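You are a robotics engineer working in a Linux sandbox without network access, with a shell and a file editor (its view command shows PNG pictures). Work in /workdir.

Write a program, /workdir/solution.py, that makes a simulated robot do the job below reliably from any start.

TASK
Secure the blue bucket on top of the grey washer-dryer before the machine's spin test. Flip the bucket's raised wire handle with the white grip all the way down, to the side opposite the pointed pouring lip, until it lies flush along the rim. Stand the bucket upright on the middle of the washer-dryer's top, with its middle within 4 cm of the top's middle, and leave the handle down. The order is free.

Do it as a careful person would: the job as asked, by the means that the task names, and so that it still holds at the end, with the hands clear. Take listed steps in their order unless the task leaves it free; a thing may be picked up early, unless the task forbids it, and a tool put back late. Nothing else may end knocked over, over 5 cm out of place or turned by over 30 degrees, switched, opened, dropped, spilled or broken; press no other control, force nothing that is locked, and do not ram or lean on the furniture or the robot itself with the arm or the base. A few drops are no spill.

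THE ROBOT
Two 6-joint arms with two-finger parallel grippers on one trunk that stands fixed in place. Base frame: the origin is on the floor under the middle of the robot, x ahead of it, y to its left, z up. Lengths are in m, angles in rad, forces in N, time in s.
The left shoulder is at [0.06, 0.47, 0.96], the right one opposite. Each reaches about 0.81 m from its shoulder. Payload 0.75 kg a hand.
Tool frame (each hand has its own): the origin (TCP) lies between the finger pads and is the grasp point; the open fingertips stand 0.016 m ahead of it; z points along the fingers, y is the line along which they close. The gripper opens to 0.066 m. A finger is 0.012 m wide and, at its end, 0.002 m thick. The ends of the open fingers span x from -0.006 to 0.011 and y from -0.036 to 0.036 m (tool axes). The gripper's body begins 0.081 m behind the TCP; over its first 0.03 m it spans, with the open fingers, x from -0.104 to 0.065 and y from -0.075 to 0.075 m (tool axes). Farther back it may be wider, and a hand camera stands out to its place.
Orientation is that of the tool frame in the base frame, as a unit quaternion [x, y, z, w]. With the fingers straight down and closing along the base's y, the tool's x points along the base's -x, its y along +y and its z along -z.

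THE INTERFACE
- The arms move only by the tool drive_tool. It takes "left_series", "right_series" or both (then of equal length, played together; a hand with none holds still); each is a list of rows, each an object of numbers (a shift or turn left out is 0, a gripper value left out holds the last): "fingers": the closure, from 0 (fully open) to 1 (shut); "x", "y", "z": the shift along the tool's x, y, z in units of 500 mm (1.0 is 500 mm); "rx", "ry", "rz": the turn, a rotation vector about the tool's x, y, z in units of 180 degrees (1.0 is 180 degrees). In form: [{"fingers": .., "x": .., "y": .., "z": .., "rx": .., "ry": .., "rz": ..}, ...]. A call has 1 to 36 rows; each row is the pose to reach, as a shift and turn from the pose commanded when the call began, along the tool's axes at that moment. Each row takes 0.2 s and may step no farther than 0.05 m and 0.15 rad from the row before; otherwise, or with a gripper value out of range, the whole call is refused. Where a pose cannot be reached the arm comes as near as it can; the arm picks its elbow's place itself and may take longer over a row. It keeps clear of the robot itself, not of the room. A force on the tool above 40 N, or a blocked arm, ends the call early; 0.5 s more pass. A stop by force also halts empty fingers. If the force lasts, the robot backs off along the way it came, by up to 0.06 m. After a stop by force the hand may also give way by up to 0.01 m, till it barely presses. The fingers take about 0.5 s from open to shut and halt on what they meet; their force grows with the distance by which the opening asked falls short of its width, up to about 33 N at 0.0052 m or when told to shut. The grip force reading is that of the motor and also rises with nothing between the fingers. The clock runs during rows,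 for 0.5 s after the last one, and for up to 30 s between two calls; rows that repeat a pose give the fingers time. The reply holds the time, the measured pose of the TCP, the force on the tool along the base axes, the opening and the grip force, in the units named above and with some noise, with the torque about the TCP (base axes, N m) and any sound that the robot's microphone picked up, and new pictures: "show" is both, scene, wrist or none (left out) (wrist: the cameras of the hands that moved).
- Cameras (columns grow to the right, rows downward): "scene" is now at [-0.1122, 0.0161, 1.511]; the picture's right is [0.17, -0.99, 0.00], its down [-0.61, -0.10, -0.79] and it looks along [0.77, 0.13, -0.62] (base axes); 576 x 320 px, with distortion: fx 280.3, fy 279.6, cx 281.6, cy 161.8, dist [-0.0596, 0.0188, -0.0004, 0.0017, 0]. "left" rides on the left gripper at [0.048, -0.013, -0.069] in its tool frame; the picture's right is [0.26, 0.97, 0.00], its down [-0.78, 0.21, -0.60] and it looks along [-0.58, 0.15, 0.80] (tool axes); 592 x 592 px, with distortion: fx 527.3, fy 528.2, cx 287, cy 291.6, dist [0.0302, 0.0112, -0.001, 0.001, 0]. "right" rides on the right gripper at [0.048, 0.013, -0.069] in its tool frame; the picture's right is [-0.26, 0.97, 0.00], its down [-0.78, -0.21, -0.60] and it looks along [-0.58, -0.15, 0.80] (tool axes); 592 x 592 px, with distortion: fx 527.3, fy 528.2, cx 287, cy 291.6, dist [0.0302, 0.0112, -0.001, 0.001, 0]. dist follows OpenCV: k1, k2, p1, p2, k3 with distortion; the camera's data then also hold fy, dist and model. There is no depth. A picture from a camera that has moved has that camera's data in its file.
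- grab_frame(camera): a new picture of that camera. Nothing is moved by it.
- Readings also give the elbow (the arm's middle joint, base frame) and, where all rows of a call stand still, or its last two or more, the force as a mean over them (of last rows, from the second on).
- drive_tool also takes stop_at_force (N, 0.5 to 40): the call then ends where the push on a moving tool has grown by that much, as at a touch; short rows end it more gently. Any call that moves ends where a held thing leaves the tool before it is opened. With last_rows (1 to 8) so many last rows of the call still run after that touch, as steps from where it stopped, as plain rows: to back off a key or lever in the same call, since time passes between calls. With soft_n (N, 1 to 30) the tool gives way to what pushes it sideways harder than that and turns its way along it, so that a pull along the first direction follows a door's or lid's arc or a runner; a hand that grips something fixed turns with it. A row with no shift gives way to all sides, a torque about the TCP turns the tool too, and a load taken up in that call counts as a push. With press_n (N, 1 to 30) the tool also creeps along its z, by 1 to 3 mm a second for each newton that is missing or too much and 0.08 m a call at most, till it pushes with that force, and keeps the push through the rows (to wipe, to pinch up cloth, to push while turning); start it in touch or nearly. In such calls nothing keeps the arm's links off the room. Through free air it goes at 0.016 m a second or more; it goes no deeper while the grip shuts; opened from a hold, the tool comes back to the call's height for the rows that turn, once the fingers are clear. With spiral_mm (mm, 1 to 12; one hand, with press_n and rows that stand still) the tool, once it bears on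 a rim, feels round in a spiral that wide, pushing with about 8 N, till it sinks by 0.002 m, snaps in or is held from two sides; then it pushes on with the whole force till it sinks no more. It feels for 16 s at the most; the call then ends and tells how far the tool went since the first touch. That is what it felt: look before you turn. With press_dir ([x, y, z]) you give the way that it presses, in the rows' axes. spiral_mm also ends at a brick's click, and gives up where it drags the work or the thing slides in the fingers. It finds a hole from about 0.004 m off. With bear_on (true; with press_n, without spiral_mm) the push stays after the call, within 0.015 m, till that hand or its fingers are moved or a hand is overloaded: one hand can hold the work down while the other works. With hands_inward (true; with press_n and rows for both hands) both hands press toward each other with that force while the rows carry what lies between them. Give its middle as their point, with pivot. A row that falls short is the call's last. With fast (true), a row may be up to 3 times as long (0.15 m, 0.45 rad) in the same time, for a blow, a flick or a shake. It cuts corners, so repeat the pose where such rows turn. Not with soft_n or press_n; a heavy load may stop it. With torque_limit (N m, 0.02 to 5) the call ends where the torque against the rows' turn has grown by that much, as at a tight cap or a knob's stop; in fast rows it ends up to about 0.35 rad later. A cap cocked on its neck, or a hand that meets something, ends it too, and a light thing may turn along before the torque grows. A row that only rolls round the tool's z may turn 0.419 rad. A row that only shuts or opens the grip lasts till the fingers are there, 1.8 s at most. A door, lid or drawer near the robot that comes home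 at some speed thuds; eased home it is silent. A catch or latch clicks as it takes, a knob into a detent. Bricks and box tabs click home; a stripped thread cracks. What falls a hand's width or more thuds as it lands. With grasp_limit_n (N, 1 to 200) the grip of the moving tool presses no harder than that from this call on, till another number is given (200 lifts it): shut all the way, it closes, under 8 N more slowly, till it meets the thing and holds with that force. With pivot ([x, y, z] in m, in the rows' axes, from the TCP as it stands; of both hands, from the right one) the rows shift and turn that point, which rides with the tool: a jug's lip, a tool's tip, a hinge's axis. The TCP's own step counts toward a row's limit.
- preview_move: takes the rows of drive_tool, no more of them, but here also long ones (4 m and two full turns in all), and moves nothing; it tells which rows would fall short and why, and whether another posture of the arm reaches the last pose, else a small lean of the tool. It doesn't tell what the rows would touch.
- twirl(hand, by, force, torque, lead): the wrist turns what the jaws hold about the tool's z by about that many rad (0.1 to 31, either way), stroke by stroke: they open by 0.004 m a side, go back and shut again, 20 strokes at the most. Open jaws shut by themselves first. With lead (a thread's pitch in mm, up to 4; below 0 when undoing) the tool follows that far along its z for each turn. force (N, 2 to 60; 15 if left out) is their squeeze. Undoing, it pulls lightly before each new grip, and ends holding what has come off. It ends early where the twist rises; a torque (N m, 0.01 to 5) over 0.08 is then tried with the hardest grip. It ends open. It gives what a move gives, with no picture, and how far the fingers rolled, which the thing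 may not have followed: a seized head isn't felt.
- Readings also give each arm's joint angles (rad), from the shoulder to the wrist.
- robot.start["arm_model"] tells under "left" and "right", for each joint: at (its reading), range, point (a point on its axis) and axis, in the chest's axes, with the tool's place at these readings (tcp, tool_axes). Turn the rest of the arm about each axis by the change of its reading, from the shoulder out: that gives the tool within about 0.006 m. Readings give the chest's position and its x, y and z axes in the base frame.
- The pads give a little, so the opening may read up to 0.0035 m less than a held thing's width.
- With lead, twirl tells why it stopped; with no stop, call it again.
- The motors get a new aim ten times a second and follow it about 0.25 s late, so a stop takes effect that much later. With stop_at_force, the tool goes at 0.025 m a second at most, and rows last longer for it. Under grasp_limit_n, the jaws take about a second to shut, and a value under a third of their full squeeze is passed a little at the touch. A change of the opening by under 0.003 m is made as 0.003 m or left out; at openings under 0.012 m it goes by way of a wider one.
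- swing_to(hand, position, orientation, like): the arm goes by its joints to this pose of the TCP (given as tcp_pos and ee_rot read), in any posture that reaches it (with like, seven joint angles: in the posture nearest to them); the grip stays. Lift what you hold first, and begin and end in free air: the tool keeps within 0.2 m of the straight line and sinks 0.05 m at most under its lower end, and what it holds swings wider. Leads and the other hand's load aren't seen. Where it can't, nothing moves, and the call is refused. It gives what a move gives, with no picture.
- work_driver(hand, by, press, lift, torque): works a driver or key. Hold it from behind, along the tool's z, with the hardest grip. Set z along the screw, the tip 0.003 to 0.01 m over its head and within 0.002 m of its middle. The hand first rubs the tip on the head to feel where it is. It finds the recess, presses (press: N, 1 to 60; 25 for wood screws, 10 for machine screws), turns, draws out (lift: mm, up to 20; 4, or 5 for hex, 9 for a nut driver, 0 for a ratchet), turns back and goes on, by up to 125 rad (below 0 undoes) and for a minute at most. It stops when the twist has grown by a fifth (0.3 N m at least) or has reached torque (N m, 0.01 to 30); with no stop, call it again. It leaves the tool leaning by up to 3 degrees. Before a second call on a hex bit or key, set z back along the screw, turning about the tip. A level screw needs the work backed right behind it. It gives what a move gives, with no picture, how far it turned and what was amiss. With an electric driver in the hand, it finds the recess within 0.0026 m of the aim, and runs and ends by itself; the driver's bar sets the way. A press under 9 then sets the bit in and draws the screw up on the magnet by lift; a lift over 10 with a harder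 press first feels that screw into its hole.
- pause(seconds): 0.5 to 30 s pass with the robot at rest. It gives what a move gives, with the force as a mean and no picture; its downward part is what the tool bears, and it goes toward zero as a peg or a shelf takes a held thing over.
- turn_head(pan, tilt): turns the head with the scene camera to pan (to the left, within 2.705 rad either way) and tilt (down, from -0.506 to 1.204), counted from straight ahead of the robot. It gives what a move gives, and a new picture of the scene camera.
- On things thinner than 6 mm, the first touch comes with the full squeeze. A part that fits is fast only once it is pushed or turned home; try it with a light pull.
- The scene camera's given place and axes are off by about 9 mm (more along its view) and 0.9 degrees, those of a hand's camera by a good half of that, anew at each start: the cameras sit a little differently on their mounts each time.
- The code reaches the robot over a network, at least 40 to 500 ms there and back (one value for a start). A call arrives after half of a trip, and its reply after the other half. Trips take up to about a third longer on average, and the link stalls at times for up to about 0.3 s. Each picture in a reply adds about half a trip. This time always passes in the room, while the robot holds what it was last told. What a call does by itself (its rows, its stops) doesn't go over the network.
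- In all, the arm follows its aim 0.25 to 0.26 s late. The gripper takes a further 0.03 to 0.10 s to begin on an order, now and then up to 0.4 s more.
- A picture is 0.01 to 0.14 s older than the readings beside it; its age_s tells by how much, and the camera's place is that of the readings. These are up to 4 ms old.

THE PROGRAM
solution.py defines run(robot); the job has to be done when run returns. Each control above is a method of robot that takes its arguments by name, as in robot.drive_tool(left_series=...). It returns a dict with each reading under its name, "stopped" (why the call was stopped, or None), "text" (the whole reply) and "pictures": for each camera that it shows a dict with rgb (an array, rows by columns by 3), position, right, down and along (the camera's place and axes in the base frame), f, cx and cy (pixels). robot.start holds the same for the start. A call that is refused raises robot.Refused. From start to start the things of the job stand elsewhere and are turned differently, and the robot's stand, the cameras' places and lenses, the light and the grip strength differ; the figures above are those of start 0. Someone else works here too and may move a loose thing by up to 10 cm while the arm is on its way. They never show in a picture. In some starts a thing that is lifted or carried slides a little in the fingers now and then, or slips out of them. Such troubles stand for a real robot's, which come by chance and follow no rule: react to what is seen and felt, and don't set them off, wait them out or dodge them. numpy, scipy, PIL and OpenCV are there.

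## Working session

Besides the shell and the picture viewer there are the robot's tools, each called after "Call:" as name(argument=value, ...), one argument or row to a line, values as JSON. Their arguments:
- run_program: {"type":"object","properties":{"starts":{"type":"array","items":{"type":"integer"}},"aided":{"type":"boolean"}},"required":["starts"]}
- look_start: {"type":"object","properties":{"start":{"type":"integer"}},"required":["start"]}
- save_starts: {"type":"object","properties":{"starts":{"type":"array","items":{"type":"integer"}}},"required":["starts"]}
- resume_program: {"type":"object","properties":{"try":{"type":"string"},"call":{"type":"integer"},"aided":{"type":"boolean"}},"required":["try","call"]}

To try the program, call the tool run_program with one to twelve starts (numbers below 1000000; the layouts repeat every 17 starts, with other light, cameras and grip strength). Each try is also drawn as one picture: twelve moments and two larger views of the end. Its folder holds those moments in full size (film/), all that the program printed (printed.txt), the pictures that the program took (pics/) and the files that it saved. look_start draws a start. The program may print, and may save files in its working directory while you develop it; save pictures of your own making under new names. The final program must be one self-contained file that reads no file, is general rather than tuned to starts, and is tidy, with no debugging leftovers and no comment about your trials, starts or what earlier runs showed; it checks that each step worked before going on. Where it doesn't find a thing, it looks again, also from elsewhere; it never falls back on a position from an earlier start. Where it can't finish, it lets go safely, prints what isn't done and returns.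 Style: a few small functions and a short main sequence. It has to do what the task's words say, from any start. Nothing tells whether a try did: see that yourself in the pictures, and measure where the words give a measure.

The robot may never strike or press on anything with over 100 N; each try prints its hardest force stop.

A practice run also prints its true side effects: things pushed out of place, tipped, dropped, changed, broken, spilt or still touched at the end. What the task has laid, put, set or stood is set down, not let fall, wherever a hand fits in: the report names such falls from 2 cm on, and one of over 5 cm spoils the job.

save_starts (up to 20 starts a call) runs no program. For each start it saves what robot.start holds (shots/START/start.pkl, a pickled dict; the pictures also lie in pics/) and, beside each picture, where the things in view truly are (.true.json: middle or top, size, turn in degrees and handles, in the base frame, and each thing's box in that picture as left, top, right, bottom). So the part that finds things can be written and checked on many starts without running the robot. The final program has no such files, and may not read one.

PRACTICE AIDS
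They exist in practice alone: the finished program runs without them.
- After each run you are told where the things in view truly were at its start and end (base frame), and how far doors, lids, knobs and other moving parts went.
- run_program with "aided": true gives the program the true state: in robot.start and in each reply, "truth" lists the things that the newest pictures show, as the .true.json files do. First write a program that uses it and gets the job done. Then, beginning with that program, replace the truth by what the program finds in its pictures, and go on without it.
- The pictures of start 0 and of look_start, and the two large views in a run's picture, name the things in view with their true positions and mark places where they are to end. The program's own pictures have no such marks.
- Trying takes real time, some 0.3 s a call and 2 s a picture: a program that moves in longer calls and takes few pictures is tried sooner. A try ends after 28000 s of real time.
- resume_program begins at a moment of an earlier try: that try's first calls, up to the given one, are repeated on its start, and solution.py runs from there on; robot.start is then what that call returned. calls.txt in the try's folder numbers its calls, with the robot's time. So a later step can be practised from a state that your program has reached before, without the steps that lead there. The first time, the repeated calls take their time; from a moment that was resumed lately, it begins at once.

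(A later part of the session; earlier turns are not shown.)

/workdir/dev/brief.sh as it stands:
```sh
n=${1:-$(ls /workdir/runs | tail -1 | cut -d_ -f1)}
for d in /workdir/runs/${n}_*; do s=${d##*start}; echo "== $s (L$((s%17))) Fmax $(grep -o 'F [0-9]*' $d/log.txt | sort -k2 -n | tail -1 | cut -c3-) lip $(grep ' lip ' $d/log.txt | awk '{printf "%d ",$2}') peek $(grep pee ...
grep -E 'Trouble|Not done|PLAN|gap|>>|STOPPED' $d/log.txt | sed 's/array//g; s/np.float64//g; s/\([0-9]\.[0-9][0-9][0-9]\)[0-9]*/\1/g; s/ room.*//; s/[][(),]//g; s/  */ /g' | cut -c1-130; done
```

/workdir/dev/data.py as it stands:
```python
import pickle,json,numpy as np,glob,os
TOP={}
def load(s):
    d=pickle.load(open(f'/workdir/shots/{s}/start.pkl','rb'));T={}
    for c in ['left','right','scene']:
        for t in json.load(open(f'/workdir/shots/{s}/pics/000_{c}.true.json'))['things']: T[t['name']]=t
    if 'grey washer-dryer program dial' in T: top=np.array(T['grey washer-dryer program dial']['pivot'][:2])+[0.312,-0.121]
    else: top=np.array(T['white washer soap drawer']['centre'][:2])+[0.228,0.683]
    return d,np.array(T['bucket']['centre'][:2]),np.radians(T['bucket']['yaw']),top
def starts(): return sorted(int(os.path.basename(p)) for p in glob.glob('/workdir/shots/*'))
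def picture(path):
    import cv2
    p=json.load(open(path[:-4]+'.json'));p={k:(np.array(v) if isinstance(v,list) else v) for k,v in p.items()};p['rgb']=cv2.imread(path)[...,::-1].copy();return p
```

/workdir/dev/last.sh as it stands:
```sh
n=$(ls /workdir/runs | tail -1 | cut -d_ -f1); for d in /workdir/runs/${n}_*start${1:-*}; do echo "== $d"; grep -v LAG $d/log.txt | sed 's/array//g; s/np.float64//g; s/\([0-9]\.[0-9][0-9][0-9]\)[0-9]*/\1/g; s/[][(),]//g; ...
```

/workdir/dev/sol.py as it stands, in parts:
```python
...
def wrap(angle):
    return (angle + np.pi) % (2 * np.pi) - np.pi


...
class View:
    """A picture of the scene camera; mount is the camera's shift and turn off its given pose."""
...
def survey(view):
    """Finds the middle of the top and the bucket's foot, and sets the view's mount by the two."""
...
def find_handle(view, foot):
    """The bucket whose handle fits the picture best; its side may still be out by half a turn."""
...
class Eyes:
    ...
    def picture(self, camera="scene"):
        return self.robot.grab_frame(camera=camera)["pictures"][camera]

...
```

Call:
run_program(
  starts=[102,103,104,105,106,107,108,109,111,115,116,117],
)

```text
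start 102: the program ran to its end; ended at 106 s after 46 calls; force stops 1, the hardest at 40 N; side effects: none; picture: runs/015_start102/film.png
truly, at the start (base frame, m): bucket handle middle [0.466, 0.072, 1.23], turned to 0.0 degrees (shut 93.0, open -93.0); bucket middle [0.466, 0.072, 0.984], turned -72.0 degrees; grey washer-dryer power button middle [0.337, 0.391, 0.817], slid to -0.0 (shut 0.0, open 0.002); masking tape strip middle [0.368, -0.478, 0.792], turned -90.0 degrees; grey washer-dryer program dial middle [0.327, 0.336, 0.797], turned to 45.0 degrees (shut 0.0, open 315.0); white washer soap drawer middle [0.423, -0.468, 0.77], slid to 0.0 (shut 0.0, open 0.17); masking tape strip middle [0.338, 0.221, 0.831], turned -90.0 degrees; white washer program dial middle [0.358, -0.669, 0.777], turned to 108.0 degrees (shut 0.0, open 324.0)
truly, at the end (base frame, m): bucket handle middle [0.565, 0.111, 1.09], turned to 93.0 degrees (shut 93.0, open -93.0); bucket middle [0.647, 0.216, 0.984], turned -38.0 degrees; grey washer-dryer top top [0.651, 0.215, 0.852], turned -90.0 degrees; masking tape strip middle [0.368, -0.478, 0.792], turned -90.0 degrees; white washer soap drawer middle [0.423, -0.468, 0.77], slid to 0.0 (shut 0.0, open 0.17); white washer program dial middle [0.358, -0.669, 0.777], turned to 108.0 degrees (shut 0.0, open 324.0)
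truly, parts that move: bucket handle turns from 93 (shut) to -93 (open) degrees: 0 at the start, 0 to 93 on the way, 93 at the end; grey washer-dryer power button slides from 0 (shut) to 2 (open) mm: -0 at the start, -0 to -0 on the way, -0 at the end; grey washer-dryer program dial turns from 0 (shut) to 315 (open) degrees: 45 at the start, 45 to 45 on the way, 45 at the end; white washer soap drawer slides from 0 (shut) to 170 (open) mm: 0 at the start, 0 to 0 on the way, 0 at the end; white washer program dial turns from 0 (shut) to 324 (open) degrees: 108 at the start, 108 to 108 on the way, 108 at the end; grey washer-dryer drum light button slides from 0 (shut) to 2 (open) mm: -0 at the start, -0 to -0 on the way, -0 at the end; grey washer-dryer spin dial turns from -90 (shut) to 90 (open) degrees: 30 at the start, 30 to 30 on the way, 30 at the end; grey washer-dryer start button slides from 0 (shut) to 2 (open) mm: -0 at the start, -0 to -0 on the way, -0 at the end

start 103: the program ran to its end; ended at 80 s after 39 calls; force stops 0; side effects: none; picture: runs/015_start103/film.png
truly, at the start (base frame, m): bucket handle middle [0.49, 0.047, 1.23], turned to 0.0 degrees (shut 93.0, open -93.0); bucket middle [0.49, 0.047, 0.984], turned -156.0 degrees; grey washer-dryer power button middle [0.337, 0.341, 0.817], slid to -0.0 (shut 0.0, open 0.002); masking tape strip middle [0.368, -0.528, 0.792], turned -90.0 degrees; grey washer-dryer program dial middle [0.327, 0.286, 0.797], turned to 45.0 degrees (shut 0.0, open 315.0); white washer soap drawer middle [0.423, -0.518, 0.77], slid to 0.0 (shut 0.0, open 0.17); masking tape strip middle [0.338, 0.171, 0.831], turned -90.0 degrees
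truly, at the end (base frame, m): bucket handle middle [0.576, 0.289, 1.09], turned to 93.0 degrees (shut 93.0, open -93.0); bucket middle [0.641, 0.172, 0.984], turned -151.0 degrees
truly, parts that move: bucket handle turns from 93 (shut) to -93 (open) degrees: 0 at the start, 0 to 93 on the way, 93 at the end; grey washer-dryer power button slides from 0 (shut) to 2 (open) mm: -0 at the start, -0 to -0 on the way, -0 at the end; grey washer-dryer program dial turns from 0 (shut) to 315 (open) degrees: 45 at the start, 45 to 45 on the way, 45 at the end; white washer soap drawer slides from 0 (shut) to 170 (open) mm: 0 at the start, 0 to 0 on the way, 0 at the end; grey washer-dryer spin dial turns from -90 (shut) to 90 (open) degrees: 30 at the start, 30 to 30 on the way, 30 at the end; grey washer-dryer rinse plus button slides from 0 (shut) to 2 (open) mm: -0 at the start, -0 to -0 on the way, -0 at the end; grey washer-dryer delay button slides from 0 (shut) to 2 (open) mm: -0 at the start, -0 to -0 on the way, -0 at the end

start 104: the program ran to its end; ended at 346 s after 201 calls; force stops 0; side effects: none; picture: runs/015_start104/film.png
truly, at the start (base frame, m): bucket handle middle [0.453, 0.142, 1.23], turned to 0.0 degrees (shut 93.0, open -93.0); bucket middle [0.453, 0.142, 0.984], turned -13.0 degrees; masking tape strip middle [0.318, -0.428, 0.792], turned -90.0 degrees; grey washer-dryer program dial middle [0.277, 0.386, 0.797], turned to 45.0 degrees (shut 0.0, open 315.0); masking tape strip middle [0.288, 0.271, 0.831], turned -90.0 degrees; white washer soap drawer middle [0.373, -0.418, 0.77], slid to 0.0 (shut 0.0, open 0.17); white washer program dial middle [0.308, -0.619, 0.777], turned to 108.0 degrees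 (shut 0.0, open 324.0)
truly, at the end (base frame, m): bucket handle middle [0.695, 0.158, 1.09], turned to 93.0 degrees (shut 93.0, open -93.0); bucket middle [0.613, 0.263, 0.984], turned 38.0 degrees; masking tape strip middle [0.318, -0.428, 0.792], turned -90.0 degrees; white washer soap drawer middle [0.373, -0.418, 0.77], slid to 0.0 (shut 0.0, open 0.17); white washer program dial middle [0.308, -0.619, 0.777], turned to 108.0 degrees (shut 0.0, open 324.0)
truly, parts that move: bucket handle turns from 93 (shut) to -93 (open) degrees: 0 at the start, 0 to 93 on the way, 93 at the end; grey washer-dryer program dial turns from 0 (shut) to 315 (open) degrees: 45 at the start, 45 to 45 on the way, 45 at the end; white washer soap drawer slides from 0 (shut) to 170 (open) mm: 0 at the start, 0 to 0 on the way, 0 at the end; white washer program dial turns from 0 (shut) to 324 (open) degrees: 108 at the start, 108 to 108 on the way, 108 at the end; grey washer-dryer spin dial turns from -90 (shut) to 90 (open) degrees: 30 at the start, 30 to 30 on the way, 30 at the end

start 105: the program ran to its end; ended at 75 s after 35 calls; force stops 0; side effects: none; picture: runs/015_start105/film.png
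truly, at the start (base frame, m): bucket handle middle [0.421, -0.006, 1.23], turned to 0.0 degrees (shut 93.0, open -93.0); bucket middle [0.421, -0.006, 0.984], turned -84.0 degrees; slim washer power button middle [0.326, 0.679, 0.801], slid to -0.0 (shut 0.0, open 0.002); masking tape strip middle [0.318, -0.678, 0.792], turned -90.0 degrees; slim washer prewash button middle [0.326, 0.713, 0.799], slid to -0.0 (shut 0.0, open 0.002); white washer soap drawer middle [0.373, -0.668, 0.77], slid to 0.0 (shut 0.0, open 0.17)
truly, at the end (base frame, m): bucket handle middle [0.494, -0.081, 1.09], turned to 93.0 degrees (shut 93.0, open -93.0); bucket middle [0.599, 0.001, 0.984], turned -52.0 degrees; masking tape strip middle [0.318, -0.678, 0.792], turned -90.0 degrees; white washer soap drawer middle [0.373, -0.668, 0.77], slid to 0.0 (shut 0.0, open 0.17)
truly, parts that move: bucket handle turns from 93 (shut) to -93 (open) degrees: 0 at the start, 0 to 93 on the way, 93 at the end; slim washer power button slides from 0 (shut) to 2 (open) mm: -0 at the start, -0 to -0 on the way, -0 at the end; slim washer prewash button slides from 0 (shut) to 2 (open) mm: -0 at the start, -0 to -0 on the way, -0 at the end; white washer soap drawer slides from 0 (shut) to 170 (open) mm: 0 at the start, 0 to 0 on the way, 0 at the end; grey washer-dryer program dial turns from 0 (shut) to 315 (open) degrees: 45 at the start, 45 to 45 on the way, 45 at the end; grey washer-dryer rinse plus button slides from 0 (shut) to 2 (open) mm: -0 at the start, -0 to -0 on the way, -0 at the end; grey washer-dryer delay button slides from 0 (shut) to 2 (open) mm: -0 at the start, -0 to -0 on the way, -0 at the end; grey washer-dryer prewash button slides from 0 (shut) to 2 (open) mm: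 -0 at the start, -0 to -0 on the way, -0 at the end

start 106: the program ran to its end; ended at 94 s after 59 calls; force stops 0; side effects: none; picture: runs/015_start106/film.png
truly, at the start (base frame, m): bucket handle middle [0.571, 0.106, 1.23], turned to 0.0 degrees (shut 93.0, open -93.0); bucket middle [0.571, 0.106, 0.984], turned -29.0 degrees; masking tape strip middle [0.318, -0.478, 0.792], turned -90.0 degrees; grey washer-dryer program dial middle [0.277, 0.336, 0.797], turned to 45.0 degrees (shut 0.0, open 315.0); white washer soap drawer middle [0.373, -0.468, 0.77], slid to 0.0 (shut 0.0, open 0.17); masking tape strip middle [0.288, 0.221, 0.831], turned -90.0 degrees; white washer program dial middle [0.308, -0.669, 0.777], turned to 108.0 degrees (shut 0.0, open 324.0)
truly, at the end (base frame, m): bucket handle middle [0.531, 0.098, 1.09], turned to 93.0 degrees (shut 93.0, open -93.0); bucket middle [0.576, 0.223, 0.984], turned -20.0 degrees; masking tape strip middle [0.318, -0.478, 0.792], turned -90.0 degrees; white washer soap drawer middle [0.373, -0.468, 0.77], slid to 0.0 (shut 0.0, open 0.17); white washer program dial middle [0.308, -0.669, 0.777], turned to 108.0 degrees (shut 0.0, open 324.0)
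truly, parts that move: bucket handle turns from 93 (shut) to -93 (open) degrees: 0 at the start, 0 to 93 on the way, 93 at the end; grey washer-dryer program dial turns from 0 (shut) to 315 (open) degrees: 45 at the start, 45 to 45 on the way, 45 at the end; white washer soap drawer slides from 0 (shut) to 170 (open) mm: 0 at the start, 0 to 0 on the way, 0 at the end; white washer program dial turns from 0 (shut) to 324 (open) degrees: 108 at the start, 108 to 108 on the way, 108 at the end; grey washer-dryer spin dial turns from -90 (shut) to 90 (open) degrees: 30 at the start, 30 to 30 on the way, 30 at the end

start 107: the program ran to its end; ended at 81 s after 37 calls; force stops 0; side effects: none; picture: runs/015_start107/film.png
truly, at the start (base frame, m): bucket handle middle [0.45, 0.065, 1.23], turned to 0.0 degrees (shut 93.0, open -93.0); bucket middle [0.45, 0.065, 0.984], turned 153.0 degrees; masking tape strip middle [0.318, -0.478, 0.792], turned -90.0 degrees; grey washer-dryer program dial middle [0.277, 0.336, 0.797], turned to 45.0 degrees (shut 0.0, open 315.0); white washer soap drawer middle [0.373, -0.468, 0.77], slid to 0.0 (shut 0.0, open 0.17); masking tape strip middle [0.288, 0.221, 0.831], turned -90.0 degrees; white washer program dial middle [0.308, -0.669, 0.777], turned to 108.0 degrees (shut 0.0, open 324.0)
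truly, at the end (base frame, m): bucket handle middle [0.647, 0.306, 1.09], turned to 93.0 degrees (shut 93.0, open -93.0); bucket middle [0.571, 0.197, 0.984], turned 145.0 degrees; masking tape strip middle [0.318, -0.478, 0.792], turned -90.0 degrees; white washer soap drawer middle [0.373, -0.468, 0.77], slid to 0.0 (shut 0.0, open 0.17); white washer program dial middle [0.308, -0.669, 0.777], turned to 108.0 degrees (shut 0.0, open 324.0)
truly, parts that move: bucket handle turns from 93 (shut) to -93 (open) degrees: 0 at the start, 0 to 93 on the way, 93 at the end; grey washer-dryer program dial turns from 0 (shut) to 315 (open) degrees: 45 at the start, 45 to 45 on the way, 45 at the end; white washer soap drawer slides from 0 (shut) to 170 (open) mm: 0 at the start, 0 to 0 on the way, 0 at the end; white washer program dial turns from 0 (shut) to 324 (open) degrees: 108 at the start, 108 to 108 on the way, 108 at the end; grey washer-dryer spin dial turns from -90 (shut) to 90 (open) degrees: 30 at the start, 30 to 30 on the way, 30 at the end

start 108: the program ran to its end; ended at 85 s after 43 calls; force stops 0; side effects: none; picture: runs/015_start108/film.png
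truly, at the start (base frame, m): bucket handle middle [0.476, 0.128, 1.23], turned to 0.0 degrees (shut 93.0, open -93.0); bucket middle [0.476, 0.128, 0.984], turned 59.0 degrees; masking tape strip middle [0.318, -0.478, 0.792], turned -90.0 degrees; grey washer-dryer program dial middle [0.277, 0.336, 0.797], turned to 45.0 degrees (shut 0.0, open 315.0); white washer soap drawer middle [0.373, -0.468, 0.77], slid to 0.0 (shut 0.0, open 0.17); masking tape strip middle [0.288, 0.221, 0.831], turned -90.0 degrees; white washer program dial middle [0.308, -0.669, 0.777], turned to 108.0 degrees (shut 0.0, open 324.0)
truly, at the end (base frame, m): bucket handle middle [0.722, 0.149, 1.09], turned to 93.0 degrees (shut 93.0, open -93.0); bucket middle [0.605, 0.212, 0.984], turned 62.0 degrees
truly, parts that move: bucket handle turns from 93 (shut) to -93 (open) degrees: 0 at the start, 0 to 93 on the way, 93 at the end; grey washer-dryer program dial turns from 0 (shut) to 315 (open) degrees: 45 at the start, 45 to 45 on the way, 45 at the end; white washer soap drawer slides from 0 (shut) to 170 (open) mm: 0 at the start, 0 to 0 on the way, 0 at the end; white washer program dial turns from 0 (shut) to 324 (open) degrees: 108 at the start, 108 to 108 on the way, 108 at the end; grey washer-dryer power button slides from 0 (shut) to 2 (open) mm: -0 at the start, -0 to -0 on the way, -0 at the end; grey washer-dryer delay button slides from 0 (shut) to 2 (open) mm: -0 at the start, -0 to -0 on the way, -0 at the end; grey washer-dryer rinse plus button slides from 0 (shut) to 2 (open) mm: -0 at the start, -0 to -0 on the way, -0 at the end; grey washer-dryer prewash button slides from 0 (shut) to 2 (open) mm: -0 at the start, -0 to -0 on the way, -0 at the end

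start 109: the program ran to its end; ended at 72 s after 35 calls; force stops 0; side effects: none; picture: runs/015_start109/film.png
truly, at the start (base frame, m): bucket handle middle [0.491, 0.097, 1.23], turned to 0.0 degrees (shut 93.0, open -93.0); bucket middle [0.491, 0.097, 0.984], turned -20.0 degrees; masking tape strip middle [0.318, -0.578, 0.792], turned -90.0 degrees; white washer soap drawer middle [0.373, -0.568, 0.77], slid to 0.0 (shut 0.0, open 0.17); grey washer-dryer program dial middle [0.277, 0.236, 0.797], turned to 45.0 degrees (shut 0.0, open 315.0)
truly, at the end (base frame, m): bucket handle middle [0.549, -0.029, 1.09], turned to 93.0 degrees (shut 93.0, open -93.0); bucket middle [0.596, 0.095, 0.984], turned -20.0 degrees; masking tape strip middle [0.318, -0.578, 0.792], turned -90.0 degrees; white washer soap drawer middle [0.373, -0.568, 0.77], slid to 0.0 (shut 0.0, open 0.17)
truly, parts that move: bucket handle turns from 93 (shut) to -93 (open) degrees: 0 at the start, 0 to 93 on the way, 93 at the end; white washer soap drawer slides from 0 (shut) to 170 (open) mm: 0 at the start, 0 to 0 on the way, 0 at the end; grey washer-dryer program dial turns from 0 (shut) to 315 (open) degrees: 45 at the start, 45 to 45 on the way, 45 at the end; grey washer-dryer spin dial turns from -90 (shut) to 90 (open) degrees: 30 at the start, 30 to 30 on the way, 30 at the end

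start 111: the program ran to its end; ended at 332 s after 218 calls; force stops 0; side effects: none; picture: runs/015_start111/film.png
truly, at the start (base frame, m): bucket handle middle [0.422, 0.023, 1.23], turned to 0.0 degrees (shut 93.0, open -93.0); bucket middle [0.422, 0.023, 0.984], turned 72.0 degrees; masking tape strip middle [0.318, -0.528, 0.792], turned -90.0 degrees; white washer soap drawer middle [0.373, -0.518, 0.77], slid to 0.0 (shut 0.0, open 0.17); grey washer-dryer program dial middle [0.277, 0.286, 0.797], turned to 45.0 degrees (shut 0.0, open 315.0); masking tape strip middle [0.288, 0.171, 0.831], turned -90.0 degrees
truly, at the end (base frame, m): bucket middle [0.61, 0.146, 0.984], turned 101.0 degrees
truly, parts that move: bucket handle turns from 93 (shut) to -93 (open) degrees: 0 at the start, 0 to 93 on the way, 93 at the end; white washer soap drawer slides from 0 (shut) to 170 (open) mm: 0 at the start, 0 to 0 on the way, 0 at the end; grey washer-dryer program dial turns from 0 (shut) to 315 (open) degrees: 45 at the start, 45 to 45 on the way, 45 at the end; grey washer-dryer spin dial turns from -90 (shut) to 90 (open) degrees: 30 at the start, 30 to 30 on the way, 30 at the end

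start 115: the program ran to its end; ended at 94 s after 43 calls; force stops 0; side effects: none; picture: runs/015_start115/film.png
truly, at the start (base frame, m): bucket handle middle [0.507, 0.154, 1.23], turned to 0.0 degrees (shut 93.0, open -93.0); bucket middle [0.507, 0.154, 0.984], turned -36.0 degrees; masking tape strip middle [0.318, -0.478, 0.792], turned -90.0 degrees; grey washer-dryer program dial middle [0.277, 0.336, 0.797], turned to 45.0 degrees (shut 0.0, open 315.0); white washer soap drawer middle [0.373, -0.468, 0.77], slid to 0.0 (shut 0.0, open 0.17); masking tape strip middle [0.288, 0.221, 0.831], turned -90.0 degrees; white washer program dial middle [0.308, -0.669, 0.777], turned to 108.0 degrees (shut 0.0, open 324.0)
truly, at the end (base frame, m): bucket handle middle [0.507, 0.1, 1.09], turned to 93.0 degrees (shut 93.0, open -93.0); bucket middle [0.591, 0.203, 0.984], turned -39.0 degrees; grey washer-dryer top top [0.601, 0.215, 0.852], turned -90.0 degrees; masking tape strip middle [0.318, -0.478, 0.792], turned -90.0 degrees; white washer soap drawer middle [0.373, -0.468, 0.77], slid to 0.0 (shut 0.0, open 0.17); white washer program dial middle [0.308, -0.669, 0.777], turned to 108.0 degrees (shut 0.0, open 324.0)
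truly, parts that move: bucket handle turns from 93 (shut) to -93 (open) degrees: 0 at the start, 0 to 93 on the way, 93 at the end; grey washer-dryer program dial turns from 0 (shut) to 315 (open) degrees: 45 at the start, 45 to 45 on the way, 45 at the end; white washer soap drawer slides from 0 (shut) to 170 (open) mm: 0 at the start, 0 to 0 on the way, 0 at the end; white washer program dial turns from 0 (shut) to 324 (open) degrees: 108 at the start, 108 to 108 on the way, 108 at the end; grey washer-dryer drum light button slides from 0 (shut) to 2 (open) mm: -0 at the start, -0 to -0 on the way, -0 at the end; grey washer-dryer spin dial turns from -90 (shut) to 90 (open) degrees: 30 at the start, 30 to 30 on the way, 30 at the end

start 116: the program ran to its end; ended at 119 s after 67 calls; force stops 0; side effects: none; picture: runs/015_start116/film.png
truly, at the start (base frame, m): bucket handle middle [0.531, 0.041, 1.23], turned to 0.0 degrees (shut 93.0, open -93.0); bucket middle [0.531, 0.041, 0.984], turned -41.0 degrees; masking tape strip middle [0.318, -0.578, 0.792], turned -90.0 degrees; white washer soap drawer middle [0.373, -0.568, 0.77], slid to 0.0 (shut 0.0, open 0.17); grey washer-dryer program dial middle [0.277, 0.236, 0.797], turned to 45.0 degrees (shut 0.0, open 315.0)
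truly, at the end (base frame, m): bucket handle middle [0.502, 0.002, 1.09], turned to 93.0 degrees (shut 93.0, open -93.0); bucket middle [0.59, 0.101, 0.984], turned -42.0 degrees; masking tape strip middle [0.318, -0.578, 0.792], turned -90.0 degrees; white washer soap drawer middle [0.373, -0.568, 0.77], slid to 0.0 (shut 0.0, open 0.17)
truly, parts that move: bucket handle turns from 93 (shut) to -93 (open) degrees: 0 at the start, 0 to 93 on the way, 93 at the end; white washer soap drawer slides from 0 (shut) to 170 (open) mm: 0 at the start, 0 to 0 on the way, 0 at the end; grey washer-dryer program dial turns from 0 (shut) to 315 (open) degrees: 45 at the start, 45 to 45 on the way, 45 at the end; grey washer-dryer spin dial turns from -90 (shut) to 90 (open) degrees: 30 at the start, 30 to 30 on the way, 30 at the end; grey washer-dryer prewash button slides from 0 (shut) to 2 (open) mm: -0 at the start, -0 to -0 on the way, -0 at the end; grey washer-dryer start button slides from 0 (shut) to 2 (open) mm: -0 at the start, -0 to -0 on the way, -0 at the end

start 117: the program ran to its end; ended at 232 s after 153 calls; force stops 0; side effects: none; picture: runs/015_start117/film.png
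truly, at the start (base frame, m): bucket handle middle [0.56, 0.079, 1.23], turned to 0.0 degrees (shut 93.0, open -93.0); bucket middle [0.56, 0.079, 0.984], turned -34.0 degrees; grey washer-dryer top top [0.601, 0.215, 0.852], turned -90.0 degrees; masking tape strip middle [0.318, -0.478, 0.792], turned -90.0 degrees; grey washer-dryer program dial middle [0.277, 0.336, 0.797], turned to 45.0 degrees (shut 0.0, open 315.0); white washer soap drawer middle [0.373, -0.468, 0.77], slid to 0.0 (shut 0.0, open 0.17); masking tape strip middle [0.288, 0.221, 0.831], turned -90.0 degrees; white washer program dial middle [0.308, -0.669, 0.777], turned to 108.0 degrees (shut 0.0, open 324.0)
truly, at the end (base frame, m): bucket handle middle [0.465, 0.134, 1.09], turned to 93.0 degrees (shut 93.0, open -93.0); bucket middle [0.583, 0.194, 0.984], turned -63.0 degrees; masking tape strip middle [0.318, -0.478, 0.792], turned -90.0 degrees; white washer soap drawer middle [0.373, -0.468, 0.77], slid to 0.0 (shut 0.0, open 0.17); white washer program dial middle [0.308, -0.669, 0.777], turned to 108.0 degrees (shut 0.0, open 324.0)
truly, parts that move: bucket handle turns from 93 (shut) to -93 (open) degrees: 0 at the start, 0 to 93 on the way, 93 at the end; grey washer-dryer program dial turns from 0 (shut) to 315 (open) degrees: 45 at the start, 45 to 45 on the way, 45 at the end; white washer soap drawer slides from 0 (shut) to 170 (open) mm: 0 at the start, 0 to 0 on the way, 0 at the end; white washer program dial turns from 0 (shut) to 324 (open) degrees: 108 at the start, 108 to 108 on the way, 108 at the end; grey washer-dryer spin dial turns from -90 (shut) to 90 (open) degrees: 30 at the start, 30 to 30 on the way, 30 at the end
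```

```bash
cd /workdir; sh dev/brief.sh
```

```text
== 102 (L0) Fmax 30 lip 15 15 39 10 8  peek 79  sup 100 97 101 97 97 91 
PLAN left side -158 bearing -105 abs 97 lean 21 slant -15 turn 30 left 0.000
 gap 0.469 0.073 0.856 2.583 -2.177 103.551 -0.002 rimshift -0.003 -0.009
 gap 0.475 0.092 0.865 5.846 -3.16 93.864 0.001 rimshift -0.002 -0.004
 gap 0.515 0.131 0.864 6.464 -1.492 109.327 0.000 rimshift 0.046 0.032
 gap 0.565 0.182 0.864 5.672 1.004 101.106 0.001 rimshift 0.107 0.086
 gap 0.624 0.227 0.862 4.411 2.324 98.093 0.000 rimshift 0.172 0.137
 STOPPED stopped in row 3 left hand: the force on the tool passed its limit at 40 N the readings are from after the stop; the comm
== 103 (L1) Fmax 32 lip 43 24 20  peek  sup 115 116 111 94 90 81 
PLAN left side 116 bearing 45 abs 161 lean 21 slant 15 turn 0 left 0.000
 gap 0.492 0.07 0.873 -0.125 -0.419 81.170 0.019 rimshift 0.002 0.012
 gap 0.497 0.067 0.877 -1.03 -1.382 88.162 0.021 rimshift 0.003 0.013
 gap 0.533 0.097 0.882 -1.639 -1.223 85.387 0.026 rimshift 0.04 0.046
 gap 0.584 0.146 0.88 -0.859 -0.575 84.109 0.026 rimshift 0.093 0.091
 gap 0.631 0.183 0.876 -2.797 1.004 81.139 0.018 rimshift 0.147 0.138
== 104 (L2) Fmax 29 lip 43 15 22 20 17 18 14 22 20 35  peek  sup 112 111 112 106 112 112 104 112 113 104 104 106 102 112 113 103 108 105 99 111 110 99 116 116 99 114 114 98 
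PLAN left side -110 bearing -115 abs 135 lean 19 slant 0 turn -0 left 0.000
Trouble: the bucket has been moved
PLAN left side -116 bearing -115 abs 129 lean 19 slant 0 turn 0 left 0.000
 gap 0.577 0.093 0.879 -1.183 -5.365 97.288 0.017 rimshift 0.008 -0.008
 gap 0.577 0.089 0.88 -2.247 -5.012 93.666 0.018 rimshift 0.009 -0.008
 gap 0.594 0.131 0.881 -2.163 -5.397 99.874 0.019 rimshift 0.025 0.034
 gap 0.618 0.19 0.89 -2.068 -5.982 103.816 0.026 rimshift 0.046 0.093
 gap 0.638 0.251 0.881 -1.823 -5.325 93.667 0.018 rimshift 0.069 0.153
PLAN left side -110 bearing -105 abs 145 lean 19 slant -0 turn 0 left 0.000
 gap 0.684 0.24 0.894 -2.077 -9.668 94.758 0.025 rimshift 0.01 -0.004
 gap 0.682 0.239 0.892 -1.903 -9.223 91.145 0.023 rimshift 0.01 -0.006
 gap 0.678 0.244 0.894 -1.988 -9.868 95.138 0.024 rimshift 0.002 -0.001
 gap 0.664 0.251 0.895 -1.773 -9.473 95.906 0.026 rimshift -0.01 0.005
 gap 0.654 0.257 0.895 -2.266 -9.326 94.717 0.026 rimshift -0.019 0.013
PLAN left side -104 bearing -105 abs 151 lean 19 slant 0 turn -0 left 0.000
 gap 0.69 0.253 0.894 -1.86 -8.818 90.742 0.025 rimshift 0.012 -0.003
 gap 0.69 0.259 0.894 -1.545 -8.112 95.919 0.027 rimshift 0.015 0.001
 gap 0.682 0.264 0.892 -1.06 -8.554 89.298 0.024 rimshift 0.005 0.004
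 gap 0.667 0.275 0.885 1.008 -7.936 89.927 0.018 rimshift -0.007 0.006
 gap 0.652 0.282 0.885 1.365 -7.369 90.621 0.019 rimshift -0.02 0.012
PLAN left side -86 bearing -125 abs 149 lean 19 slant -0 turn -0 left 0.000
 gap 0.681 0.268 0.881 -1.363 -7.211 82.283 0.016 rimshift 0.008 -0.005
 gap 0.687 0.265 0.89 -1.384 -8.219 88.443 0.023 rimshift 0.009 -0.008
 gap 0.673 0.261 0.884 -1.812 -7.64 79.313 0.017 rimshift -0.002 -0.01 
 gap 0.661 0.259 0.888 -1.806 -8.718 85.127 0.020 rimshift -0.018 -0.013
 gap 0.644 0.254 0.89 -1.878 -7.926 91.961 0.023 rimshift -0.032 -0.017
PLAN left side -84 bearing -125 abs 151 lean 19 slant 0 turn -0 left 0.000
 gap 0.669 0.258 0.88 -1.058 -4.48 84.942 0.020 rimshift 0.018 0.007
 gap 0.67 0.256 0.879 -1.382 -5.122 85.999 0.017 rimshift 0.016 0.007
 gap 0.663 0.26 0.882 -1.142 -4.786 87.006 0.021 rimshift 0.011 0.009
 gap 0.652 0.269 0.881 -0.945 -4.891 90.865 0.020 rimshift -0.001 0.018
 gap 0.639 0.271 0.882 -1.131 -5.44 89.343 0.020 rimshift -0.016 0.02 
PLAN left side -72 bearing -145 abs 143 lean 19 slant -0 turn 0 left 0.000
 gap 0.677 0.262 0.89 -2.586 -7.584 90.726 0.024 rimshift 0.012 0. 
 gap 0.681 0.267 0.886 -2.477 -7.723 83.856 0.019 rimshift 0.016 0.004
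 gap 0.674 0.262 0.895 -2.62 -8.558 89.603 0.026 rimshift 0.005 0. 
 gap 0.662 0.263 0.893 -2.95 -8.585 89.888 0.024 rimshift -0.007 0.002
 gap 0.65 0.262 0.891 -2.552 -8.214 90.631 0.023 rimshift -0.017 -0. 
PLAN left side -60 bearing -155 abs 145 lean 19 slant -0 turn 0 left 0.000
 gap 0.666 0.259 0.874 -0.914 -3.889 93.291 0.014 rimshift 0.013 -0. 
 gap 0.672 0.257 0.879 -0.94 -5.238 86.306 0.017 rimshift 0.012 -0.002
 gap 0.66 0.26 0.878 -0.865 -4.27 94.543 0.017 rimshift 0.004 0. 
 gap 0.647 0.262 0.88 -1.191 -4.487 91.427 0.019 rimshift -0.009 0.004
 gap 0.634 0.266 0.88 -1.148 -4.918 89.127 0.019 rimshift -0.024 0.008
PLAN left side -56 bearing -155 abs 149 lean 19 slant -0 turn -0 left 0.000
 gap 0.663 0.265 0.881 -0.924 -5.446 84.344 0.019 rimshift 0.01 -0.001
 gap 0.668 0.264 0.886 -1.442 -4.854 91.451 0.025 rimshift 0.017 0.001
 gap 0.652 0.263 0.876 -0.829 -3.916 87.857 0.017 rimshift 0.005 -0.003
 gap 0.644 0.265 0.879 -0.814 -4.94 90.995 0.018 rimshift -0.008 -0.001
 gap 0.634 0.268 0.879 -0.734 -4.649 86.115 0.018 rimshift -0.016 0.002
== 105 (L3) Fmax 33 lip 21 19 23  peek  sup 106 104 105 98 96 90 
PLAN left side -174 bearing -105 abs 81 lean 22 slant -30 turn 30 left 0.000
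 gap 0.427 -0.024 0.892 -6.407 -3.667 88.615 0.027 rimshift -0.013 0.005
 gap 0.428 -0.031 0.896 -7.191 -3.911 84.462 0.029 rimshift -0.013 0.001
 gap 0.472 -0.022 0.896 -6.722 -4.214 84.307 0.030 rimshift 0.03 0.009
 gap 0.543 -0.011 0.893 -5.996 -4.161 93.208 0.028 rimshift 0.101 0.016
 gap 0.647 0.005 0.851 0.287 -6.571 24.812 -0.012 rimshift 0.195 0.004
== 106 (L4) Fmax 27 lip 26 26 21 25  peek  sup 112 112 111 103 101 98 110 107 107 
PLAN left side -118 bearing -115 abs 127 lean 19 slant -0 turn 0 left 0.000
 gap 0.574 0.179 0.863 6.126 -5.047 98.463 -0.002 rimshift -0.008 0.023
 gap 0.573 0.195 0.876 8.814 -2.567 97.841 0.007 rimshift 0.003 0.027
 gap 0.573 0.215 0.875 8.077 -2.637 98.077 0.008 rimshift 0.002 0.051
 gap 0.577 0.26 0.878 8.181 -2.979 91.857 0.011 rimshift 0.005 0.095
 gap 0.577 0.297 0.876 7.978 -1.962 87.970 0.009 rimshift 0.009 0.134
PLAN left side -110 bearing -125 abs 125 lean 19 slant 0 turn -0 left 0.000
 gap 0.576 0.272 0.864 -0.512 -2.804 92.905 0.007 rimshift -0.02 0.012
 gap 0.578 0.272 0.879 -0.766 -3.889 88.043 0.019 rimshift -0.022 0.013
 gap 0.573 0.263 0.88 -0.786 -4.053 89.790 0.020 rimshift -0.028 0.004
 gap 0.575 0.256 0.88 -0.457 -4.524 90.886 0.019 rimshift -0.029 -0.005
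 gap 0.569 0.246 0.88 -0.59 -3.966 94.614 0.020 rimshift -0.032 -0.014
== 107 (L5) Fmax 25 lip 28 20 12  peek  sup 47 52 87 112 112 98 
PLAN left side 0 bearing 115 abs 115 lean 19 slant 0 turn -0 left 0.000
 gap 0.41 0.032 0.891 -5.755 -3.356 96.265 0.027 rimshift -0.024 -0.005
 gap 0.411 0.024 0.899 -6.818 -3.771 90.994 0.032 rimshift -0.025 -0.007
 gap 0.446 0.063 0.893 -6.699 -3.694 108.992 0.028 rimshift 0.01 0.031
 gap 0.499 0.123 0.894 -6.721 -4.852 113.187 0.027 rimshift 0.058 0.091
 gap 0.551 0.184 0.893 -6.439 -5.865 115.189 0.026 rimshift 0.105 0.151
== 108 (L6) Fmax 28 lip 13 12 46 20 6  peek 104  sup 107 108 97 109 107 93 
PLAN left side -14 bearing 145 abs 131 lean 19 slant 0 turn -0 left 0.000
 gap 0.505 0.119 0.875 -0.4 -2.638 80.752 0.018 rimshift 0.008 -0.008
 gap 0.509 0.121 0.885 -0.703 -3.429 85.491 0.026 rimshift 0.008 -0.005
 gap 0.538 0.141 0.882 -1.148 -4.113 86.431 0.022 rimshift 0.034 0.017
 gap 0.582 0.178 0.882 -0.316 -5.435 83.987 0.020 rimshift 0.071 0.05 
 gap 0.619 0.213 0.882 0.005 -3.35 84.582 0.023 rimshift 0.118 0.084
== 109 (L7) Fmax 33 lip 40 28 25  peek  sup 114 114 114 113 113 103 
PLAN left side -110 bearing -135 abs 115 lean 20 slant -15 turn -0 left 0.000
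 gap 0.493 0.075 0.876 -2.188 -2.242 98.400 0.018 rimshift -0.006 -0.011
 gap 0.498 0.075 0.882 -2.307 -2.98 99.061 0.023 rimshift -0.005 -0.01 
 gap 0.52 0.079 0.879 -2.294 -2.919 100.238 0.020 rimshift 0.017 -0.006
 gap 0.557 0.086 0.88 -2.315 -2.778 95.953 0.021 rimshift 0.055 0.002
 gap 0.597 0.091 0.878 -2.242 -3.265 95.374 0.019 rimshift 0.092 0.006
== 111 (L9) Fmax 33 lip 22 22 16 14 16 14 14 16 15 16  peek  sup 108 105 97 96 95 93 111 112 98 103 103 96 110 108 100 105 103 94 104 103 95 110 106 98 112 108 100 110 105 97 
PLAN left side 2 bearing 145 abs 147 lean 19 slant -0 turn -0 left 0.000
 gap 0.459 0.015 0.88 -1.507 -2.165 85.783 0.023 rimshift 0.012 -0.002
 gap 0.465 0.013 0.884 -1.85 -3.627 84.058 0.024 rimshift 0.012 -0.002
 gap 0.504 0.046 0.883 -2.21 -3.026 86.226 0.024 rimshift 0.053 0.032
 gap 0.569 0.101 0.886 -1.634 -3.447 91.035 0.027 rimshift 0.117 0.084
 gap 0.632 0.156 0.881 -0.349 -4.879 76.601 0.020 rimshift 0.173 0.133
PLAN left side 0 bearing 135 abs 135 lean 20 slant -15 turn 0 left 0.000
 gap 0.655 0.138 0.881 -1.899 -3.879 76.217 0.021 rimshift 0.012 -0.008
 gap 0.662 0.139 0.88 -2.779 -5.331 76.637 0.017 rimshift 0.013 -0.003
 gap 0.657 0.141 0.886 -2.891 -4.627 83.909 0.024 rimshift 0.011 -0. 
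 gap 0.646 0.144 0.886 -2.606 -3.615 86.754 0.026 rimshift 0.004 0.001
 gap 0.643 0.149 0.885 -2.384 -4.588 78.081 0.023 rimshift -0.004 0.005
PLAN left side 16 bearing 105 abs 121 lean 22 slant -30 turn 0 left 0.000
 gap 0.66 0.137 0.878 -2.253 -1.601 84.050 0.021 rimshift 0.017 -0.006
 gap 0.662 0.138 0.879 -2.413 -1.833 87.957 0.021 rimshift 0.018 -0.004
 gap 0.653 0.135 0.886 -3.199 -2.3 90.200 0.027 rimshift 0.006 -0.004
 gap 0.643 0.142 0.885 -2.556 -2.066 93.494 0.026 rimshift -0.003 0.001
 gap 0.633 0.148 0.885 -2.395 -2.578 96.408 0.027 rimshift -0.014 0.006
PLAN left side 16 bearing 115 abs 131 lean 21 slant -15 turn -0 left 0.000
 gap 0.669 0.14 0.881 -2.031 -7.254 72.458 0.015 rimshift 0.006 -0.005
 gap 0.666 0.138 0.884 -2.383 -4.869 84.187 0.022 rimshift 0.014 -0.005
 gap 0.665 0.146 0.879 -1.776 -5.995 82.594 0.016 rimshift 0.008 0. 
 gap 0.652 0.143 0.885 -2.441 -5.295 88.406 0.022 rimshift -0.002 -0. 
 gap 0.643 0.15 0.885 -2.152 -4.467 90.883 0.023 rimshift -0.006 0.007
PLAN left side 12 bearing 105 abs 117 lean 22 slant -30 turn -0 left 0.000
 gap 0.654 0.143 0.869 -0.959 -0.725 89.008 0.015 rimshift 0.015 -0.008
 gap 0.66 0.14 0.873 -1.561 -1.544 86.661 0.017 rimshift 0.017 -0.008
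 gap 0.652 0.147 0.876 -1.181 -1.203 91.211 0.020 rimshift 0.01 -0.002
 gap 0.64 0.147 0.88 -1.341 -1.7 94.614 0.023 rimshift -0.004 -0.002
 gap 0.629 0.153 0.878 -1.776 -1.513 91.611 0.021 rimshift -0.014 0.006
PLAN left side 6 bearing 125 abs 131 lean 21 slant -15 turn -0 left 0.000
 gap 0.639 0.146 0.87 0.611 -2.605 86.160 0.013 rimshift 0.002 -0.015
 gap 0.647 0.141 0.872 -0.079 -4.602 85.481 0.012 rimshift 0. -0.018
 gap 0.638 0.141 0.879 -0.489 -3.943 90.836 0.019 rimshift -0.005 -0.015
 gap 0.631 0.144 0.88 -0.233 -3.675 89.352 0.021 rimshift -0.011 -0.014
 gap 0.622 0.145 0.879 -1.009 -3.337 91.387 0.020 rimshift -0.019 -0.009
PLAN left side 14 bearing 115 abs 129 lean 21 slant -15 turn -0 left 0.000
 gap 0.625 0.127 0.869 -0.587 -1.819 84.058 0.014 rimshift -0.001 -0.017
 gap 0.632 0.128 0.871 -0.716 -2.327 90.498 0.014 rimshift 0.003 -0.016
 gap 0.628 0.13 0.876 -0.932 -3.028 86.484 0.018 rimshift -0.004 -0.013
 gap 0.624 0.14 0.878 -0.785 -2.782 86.986 0.021 rimshift -0.007 -0.003
 gap 0.616 0.145 0.877 -0.891 -2.214 88.177 0.020 rimshift -0.012 0.002
PLAN left side 14 bearing 115 abs 129 lean 21 slant -15 turn -0 left 0.000
 gap 0.636 0.13 0.877 -0.783 -4.647 83.975 0.016 rimshift 0.002 -0.012
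 gap 0.639 0.124 0.885 -1.632 -4.547 91.250 0.024 rimshift 0.006 -0.014
 gap 0.632 0.129 0.876 -1.556 -4.467 83.188 0.015 rimshift -0.001 -0.01 
 gap 0.634 0.139 0.882 -1.378 -5.906 81.858 0.019 rimshift -0.006 -0. 
 gap 0.627 0.146 0.883 -1.687 -4.757 87.764 0.021 rimshift -0.007 0.008
PLAN left side 16 bearing 115 abs 131 lean 21 slant -15 turn -0 left 0.000
 gap 0.649 0.126 0.884 -1.886 -6.344 81.684 0.020 rimshift -0.001 -0.014
 gap 0.652 0.128 0.883 -2.111 -5.745 90.569 0.019 rimshift 0.005 -0.012
 gap 0.645 0.128 0.888 -2.522 -5.784 85.231 0.024 rimshift -0.003 -0.009
 gap 0.64 0.138 0.886 -1.91 -6.276 81.810 0.022 rimshift -0.01 -0.002
 gap 0.637 0.148 0.887 -1.594 -6.908 82.713 0.022 rimshift -0.016 0.006
== 115 (L13) Fmax 28 lip 5 5 69 22 16  peek 66  sup 112 112 113 110 110 94 
PLAN left side -126 bearing -105 abs 129 lean 19 slant 0 turn 0 left 0.000
 gap 0.499 0.124 0.894 -0.79 -5.428 93.750 0.032 rimshift -0.015 -0.013
 gap 0.5 0.118 0.898 -1.333 -6.012 95.340 0.034 rimshift -0.017 -0.017
 gap 0.52 0.134 0.886 -1.309 -5.126 93.883 0.024 rimshift 0.007 -0.001
 gap 0.555 0.159 0.893 -1.4 -5.78 96.920 0.031 rimshift 0.039 0.025
 gap 0.587 0.182 0.892 -0.85 -6.232 98.777 0.029 rimshift 0.069 0.045
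== 116 (L14) Fmax 35 lip 13 13 51 23 19 18  peek 85  sup 114 113 113 110 105 95 109 108 102 
PLAN left side -130 bearing -105 abs 125 lean 20 slant -15 turn 0 left 0.000
 gap 0.548 0.008 0.879 -2.87 -4.838 93.820 0.016 rimshift -0.013 -0.018
 gap 0.557 0.005 0.888 -3.403 -6.363 93.880 0.023 rimshift -0.012 -0.019
 gap 0.563 0.029 0.876 -2.862 -4.441 94.605 0.014 rimshift 0.003 0.003
 gap 0.587 0.054 0.886 -3.077 -5.642 97.231 0.022 rimshift 0.022 0.029
 gap 0.607 0.084 0.884 -2.836 -5.211 94.156 0.021 rimshift 0.044 0.058
PLAN left side -134 bearing -135 abs 91 lean 22 slant -30 turn 0 left 0.000
 gap 0.603 0.076 0.865 -0.241 -2.003 94.651 0.009 rimshift -0.004 -0.01 
 gap 0.607 0.074 0.873 -0.686 -2.148 100.456 0.017 rimshift 0. -0.01
 gap 0.61 0.077 0.878 -1.041 -2.724 100.765 0.021 rimshift 0. -0.005
 gap 0.607 0.087 0.878 -1.043 -2.724 101.794 0.020 rimshift -0.002 0.005
 gap 0.606 0.098 0.878 -0.734 -2.512 99.581 0.021 rimshift -0.002 0.014
== 117 (L15) Fmax 30 lip 26 18 20 13 8 14 12 12  peek  sup 101 101 103 102 101 87 102 103 90 107 108 97 103 102 89 108 108 101 104 103 93 
PLAN left side -126 bearing -125 abs 109 lean 21 slant -15 turn -0 left 0.000
 gap 0.553 0.026 0.882 -4.869 -4.182 93.201 0.018 rimshift -0.017 -0.018
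 gap 0.556 0.022 0.885 -4.866 -4.254 96.293 0.021 rimshift -0.014 -0.022
 gap 0.56 0.055 0.883 -5.253 -4.074 93.626 0.019 rimshift -0.009 0.013
 gap 0.574 0.107 0.887 -4.876 -4.967 105.073 0.022 rimshift 0.001 0.063
 gap 0.583 0.16 0.885 -4.622 -4.887 105.830 0.021 rimshift 0.01 0.115
PLAN left side -126 bearing -105 abs 129 lean 19 slant -0 turn 0 left 0.000
 gap 0.581 0.143 0.873 -0.886 -2.619 96.261 0.016 rimshift -0.006 -0.018
 gap 0.583 0.14 0.881 -1.224 -3.202 96.444 0.022 rimshift -0.005 -0.019
 gap 0.584 0.154 0.877 -0.912 -2.995 99.155 0.019 rimshift -0.003 -0.007
 gap 0.585 0.168 0.879 -0.819 -3.426 97.213 0.020 rimshift -0.005 0.006
 gap 0.588 0.177 0.88 -1.08 -3.797 103.124 0.021 rimshift -0.004 0.017
PLAN left side -128 bearing -105 abs 127 lean 19 slant -0 turn 0 left 0.000
 gap 0.596 0.151 0.884 -1.152 -4.827 101.998 0.023 rimshift -0.009 -0.021
 gap 0.597 0.15 0.882 -1.525 -4.982 98.265 0.020 rimshift -0.009 -0.019
 gap 0.596 0.161 0.886 -1.445 -5.354 99.700 0.024 rimshift -0.011 -0.009
 gap 0.596 0.166 0.885 -1.107 -5.547 96.546 0.023 rimshift -0.012 -0.005
 gap 0.593 0.174 0.886 -1.427 -5.389 100.812 0.024 rimshift -0.014 0.003
PLAN left side -132 bearing -115 abs 113 lean 21 slant -15 turn 0 left 0.000
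 gap 0.588 0.138 0.885 -3.484 -5.891 91.857 0.021 rimshift -0.027 -0.021
 gap 0.591 0.135 0.884 -3.848 -6.425 89.221 0.018 rimshift -0.027 -0.022
 gap 0.591 0.142 0.886 -3.719 -6.526 92.334 0.021 rimshift -0.027 -0.016
 gap 0.584 0.151 0.888 -3.956 -6.793 94.136 0.022 rimshift -0.035 -0.006
 gap 0.581 0.159 0.888 -3.836 -6.507 92.258 0.023 rimshift -0.037 0.001
PLAN left side -142 bearing -115 abs 103 lean 21 slant -15 turn 0 left 0.000
 gap 0.565 0.123 0.879 -2.919 -5.325 93.239 0.016 rimshift -0.032 -0.024
 gap 0.562 0.119 0.878 -3.509 -4.73 88.321 0.015 rimshift -0.033 -0.026
 gap 0.567 0.131 0.881 -3.412 -5.392 90.377 0.018 rimshift -0.031 -0.014
 gap 0.568 0.145 0.884 -3.216 -5.687 93.356 0.020 rimshift -0.031 -0.001
 gap 0.568 0.161 0.881 -3.011 -5.318 92.140 0.018 rimshift -0.029 0.015
PLAN left side -150 bearing -105 abs 105 lean 20 slant -15 turn 0 left 0.000
 gap 0.564 0.16 0.858 3.409 -2.151 104.811 -0.000 rimshift -0.009 -0.021
 gap 0.551 0.181 0.869 8.551 -1.326 99.420 0.001 rimshift -0.018 -0.022
 gap 0.556 0.186 0.866 7.342 -0.902 100.624 0.001 rimshift -0.011 -0.012
 gap 0.559 0.201 0.872 7.715 -1.249 99.458 0.005 rimshift -0.01 0.001
 gap 0.564 0.214 0.87 7.803 -0.953 100.413 0.003 rimshift -0.003 0.014
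```

```bash
cd /workdir/dev; cp ../solution.py sol_v1_dbg.py; cat > tdown.py <<'E'
from sol import *
from data import *
import sol,sys,re
np.set_printoptions(precision=0,suppress=True,linewidth=220)
rec=[]
_he=sol.handle_evidence
def he(v,b,m):
    e=_he(v,b,m);rec.append((b.side,b.handle,e));return e
sol.handle_evidence=he
END={102:-38,103:-151,104:38,105:-52,106:-20,107:145,108:62,109:-20,111:101,115:-39,116:-42,117:-63}
for d in sorted(glob.glob('../runs/015*')):
    s=int(d.split('start')[1]);fs=sorted(glob.glob(d+'/pics/*scene.png'))
    peek=any('000_' not in f for f in glob.glob(d+'/pics/*left.png')+glob.glob(d+'/pics/*right.png'))
    for f,yaw in ((fs[5+peek],np.degrees(load(s%17)[2])),(fs[-1],END[s])):
        v=View(picture(f),np.zeros(6));m,foot=survey(v);rec.clear();b=find_handle(v,foot);R=np.array(rec)
        D=R[R[:,1]>1];U=R[R[:,1]<1];t=np.radians(yaw-90);i=np.argmin(abs(wrap(D[:,0]-t)))
        print(s,'true %4.0f err %4.0f'%(np.degrees(wrap(t)),np.degrees(wrap(b.side-t))),'best %3.0f up %3.0f'%(D[:,2].max(),U[:,2].max()),D[(i+np.array([-30,-20,-10,-5,0,5,10,20,30,90]))%180,2])
E
python tdown.py; sh last.sh 115 | grep -A12 PLAN | cut -c1-100
```

```text
102 true -162 err    4 best  16 up -23 [ 0.  4.  9. 12. 16. 14. 13. 11.  2. -2.]
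102 true -128 err    4 best  25 up -24 [ 8. 14. 19. 21. 24. 23. 17.  4.  3. -4.]
103 true  114 err    2 best  11 up -20 [-4. -3.  1.  3. 11. 10.  3.  0. -3. -5.]
103 true  119 err    1 best  20 up -20 [-3. -2.  6. 11. 19. 16. 12.  6.  1. -7.]
104 true -103 err   -7 best  21 up -20 [ 4.  9. 16. 20. 21. 18. 10.  0. -4. -6.]
104 true  -52 err  166 best   4 up -17 [-8. -8. -4. -2. -0. -1. -3. -1. -0. -3.]
105 true -174 err    0 best  18 up -21 [-4.  3. 11. 14. 18. 15. 10. -1. -6. -1.]
105 true -142 err    4 best  21 up -25 [-2.  2.  9. 15. 20. 18. 10. -7. -7. -5.]
106 true -119 err    1 best  23 up -24 [ 3.  7. 17. 19. 22. 20. 12. -2. -2. -4.]
106 true -110 err    0 best  22 up -23 [ 6.  9. 18. 19. 22. 20. 12. -1. -3. -3.]
107 true   63 err  -63 best  -0 up -22 [ -0.  -3.  -3.  -4.  -3.  -5.  -7. -14. -17.  -2.]
107 true   55 err  -39 best  -1 up -24 [ -2.  -1.  -2.  -3.  -5.  -6.  -7. -12.  -8. -17.]
108 true  -31 err   17 best   1 up -21 [ -3.  -5.  -3.  -2.  -1.   0.   1.  -0.  -3. -20.]
108 true  -28 err   48 best  -1 up -21 [-13. -10.  -5.  -4.  -4.  -3.  -2.  -1.  -2. -16.]
109 true -110 err    0 best  11 up -22 [-7. -2.  6.  8. 11.  6.  3.  1. -4. -6.]
109 true -110 err    0 best  20 up -23 [-1.  3. 12. 15. 20. 17. 10.  2. -1. -5.]
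111 true  -18 err   20 best   0 up -22 [ -8.  -4.  -3.  -2.  -3.  -2.   0.  -3.  -5. -23.]
PLAN left side -126 bearing -105 abs 129 lean 19 slant 0 turn 0 left 0.000 room 0.035-0.528 -0.002 1
 moved t 60.4 tcp 0.397 0.254 1.15 err mm 0.5 -1.9 -10. w 0.066 F 9.0
 unmoved 0. -0. 0. 110.287
 moved t 62.9 tcp 0.4 0.254 1.152 err mm -0.3 2.3 7.4 w 0.066 F 20.0
 unmoved 0. -0. 0. 110.244
 moved t 65.8 tcp 0.411 0.237 1.091 err mm 1.2 -2. -7.3 w 0.066 F 8.0
 unmoved -0. -0. 0. 94.431
 moved t 70.7 tcp 0.409 0.242 1.12 err mm -0.6 2.9 1.1 w 0.016 F 10.0
 gap 0.499 0.124 0.894 -0.79 -5.428 93.750 0.032 rimshift -0.015 -0.013
 moved t 72.4 tcp 0.409 0.238 1.122 err mm -0.9 -1.1 3.1 w 0.016 F 9.0
 gap 0.5 0.118 0.898 -1.333 -6.012 95.340 0.034 rimshift -0.017 -0.017
 moved t 75.3 tcp 0.43 0.253 1.113 err mm 0.1 -1.1 -6.3 w 0.016 F 24.0
 gap 0.52 0.134 0.886 -1.309 -5.126 93.883 0.024 rimshift 0.007 -0.001Traceback (most recent call last):
  File "/workdir/dev/tdown.py", line 15, in <module>
    v=View(picture(f),np.zeros(6));m,foot=survey(v);rec.clear();b=find_handle(v,foot);R=np.array(rec)
                                          ~~~~~~^^^
  File "/workdir/dev/sol.py", line 202, in survey
    raise Failed("the washer-dryer's top is not in sight")
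sol.Failed: the washer-dryer's top is not in sight
```

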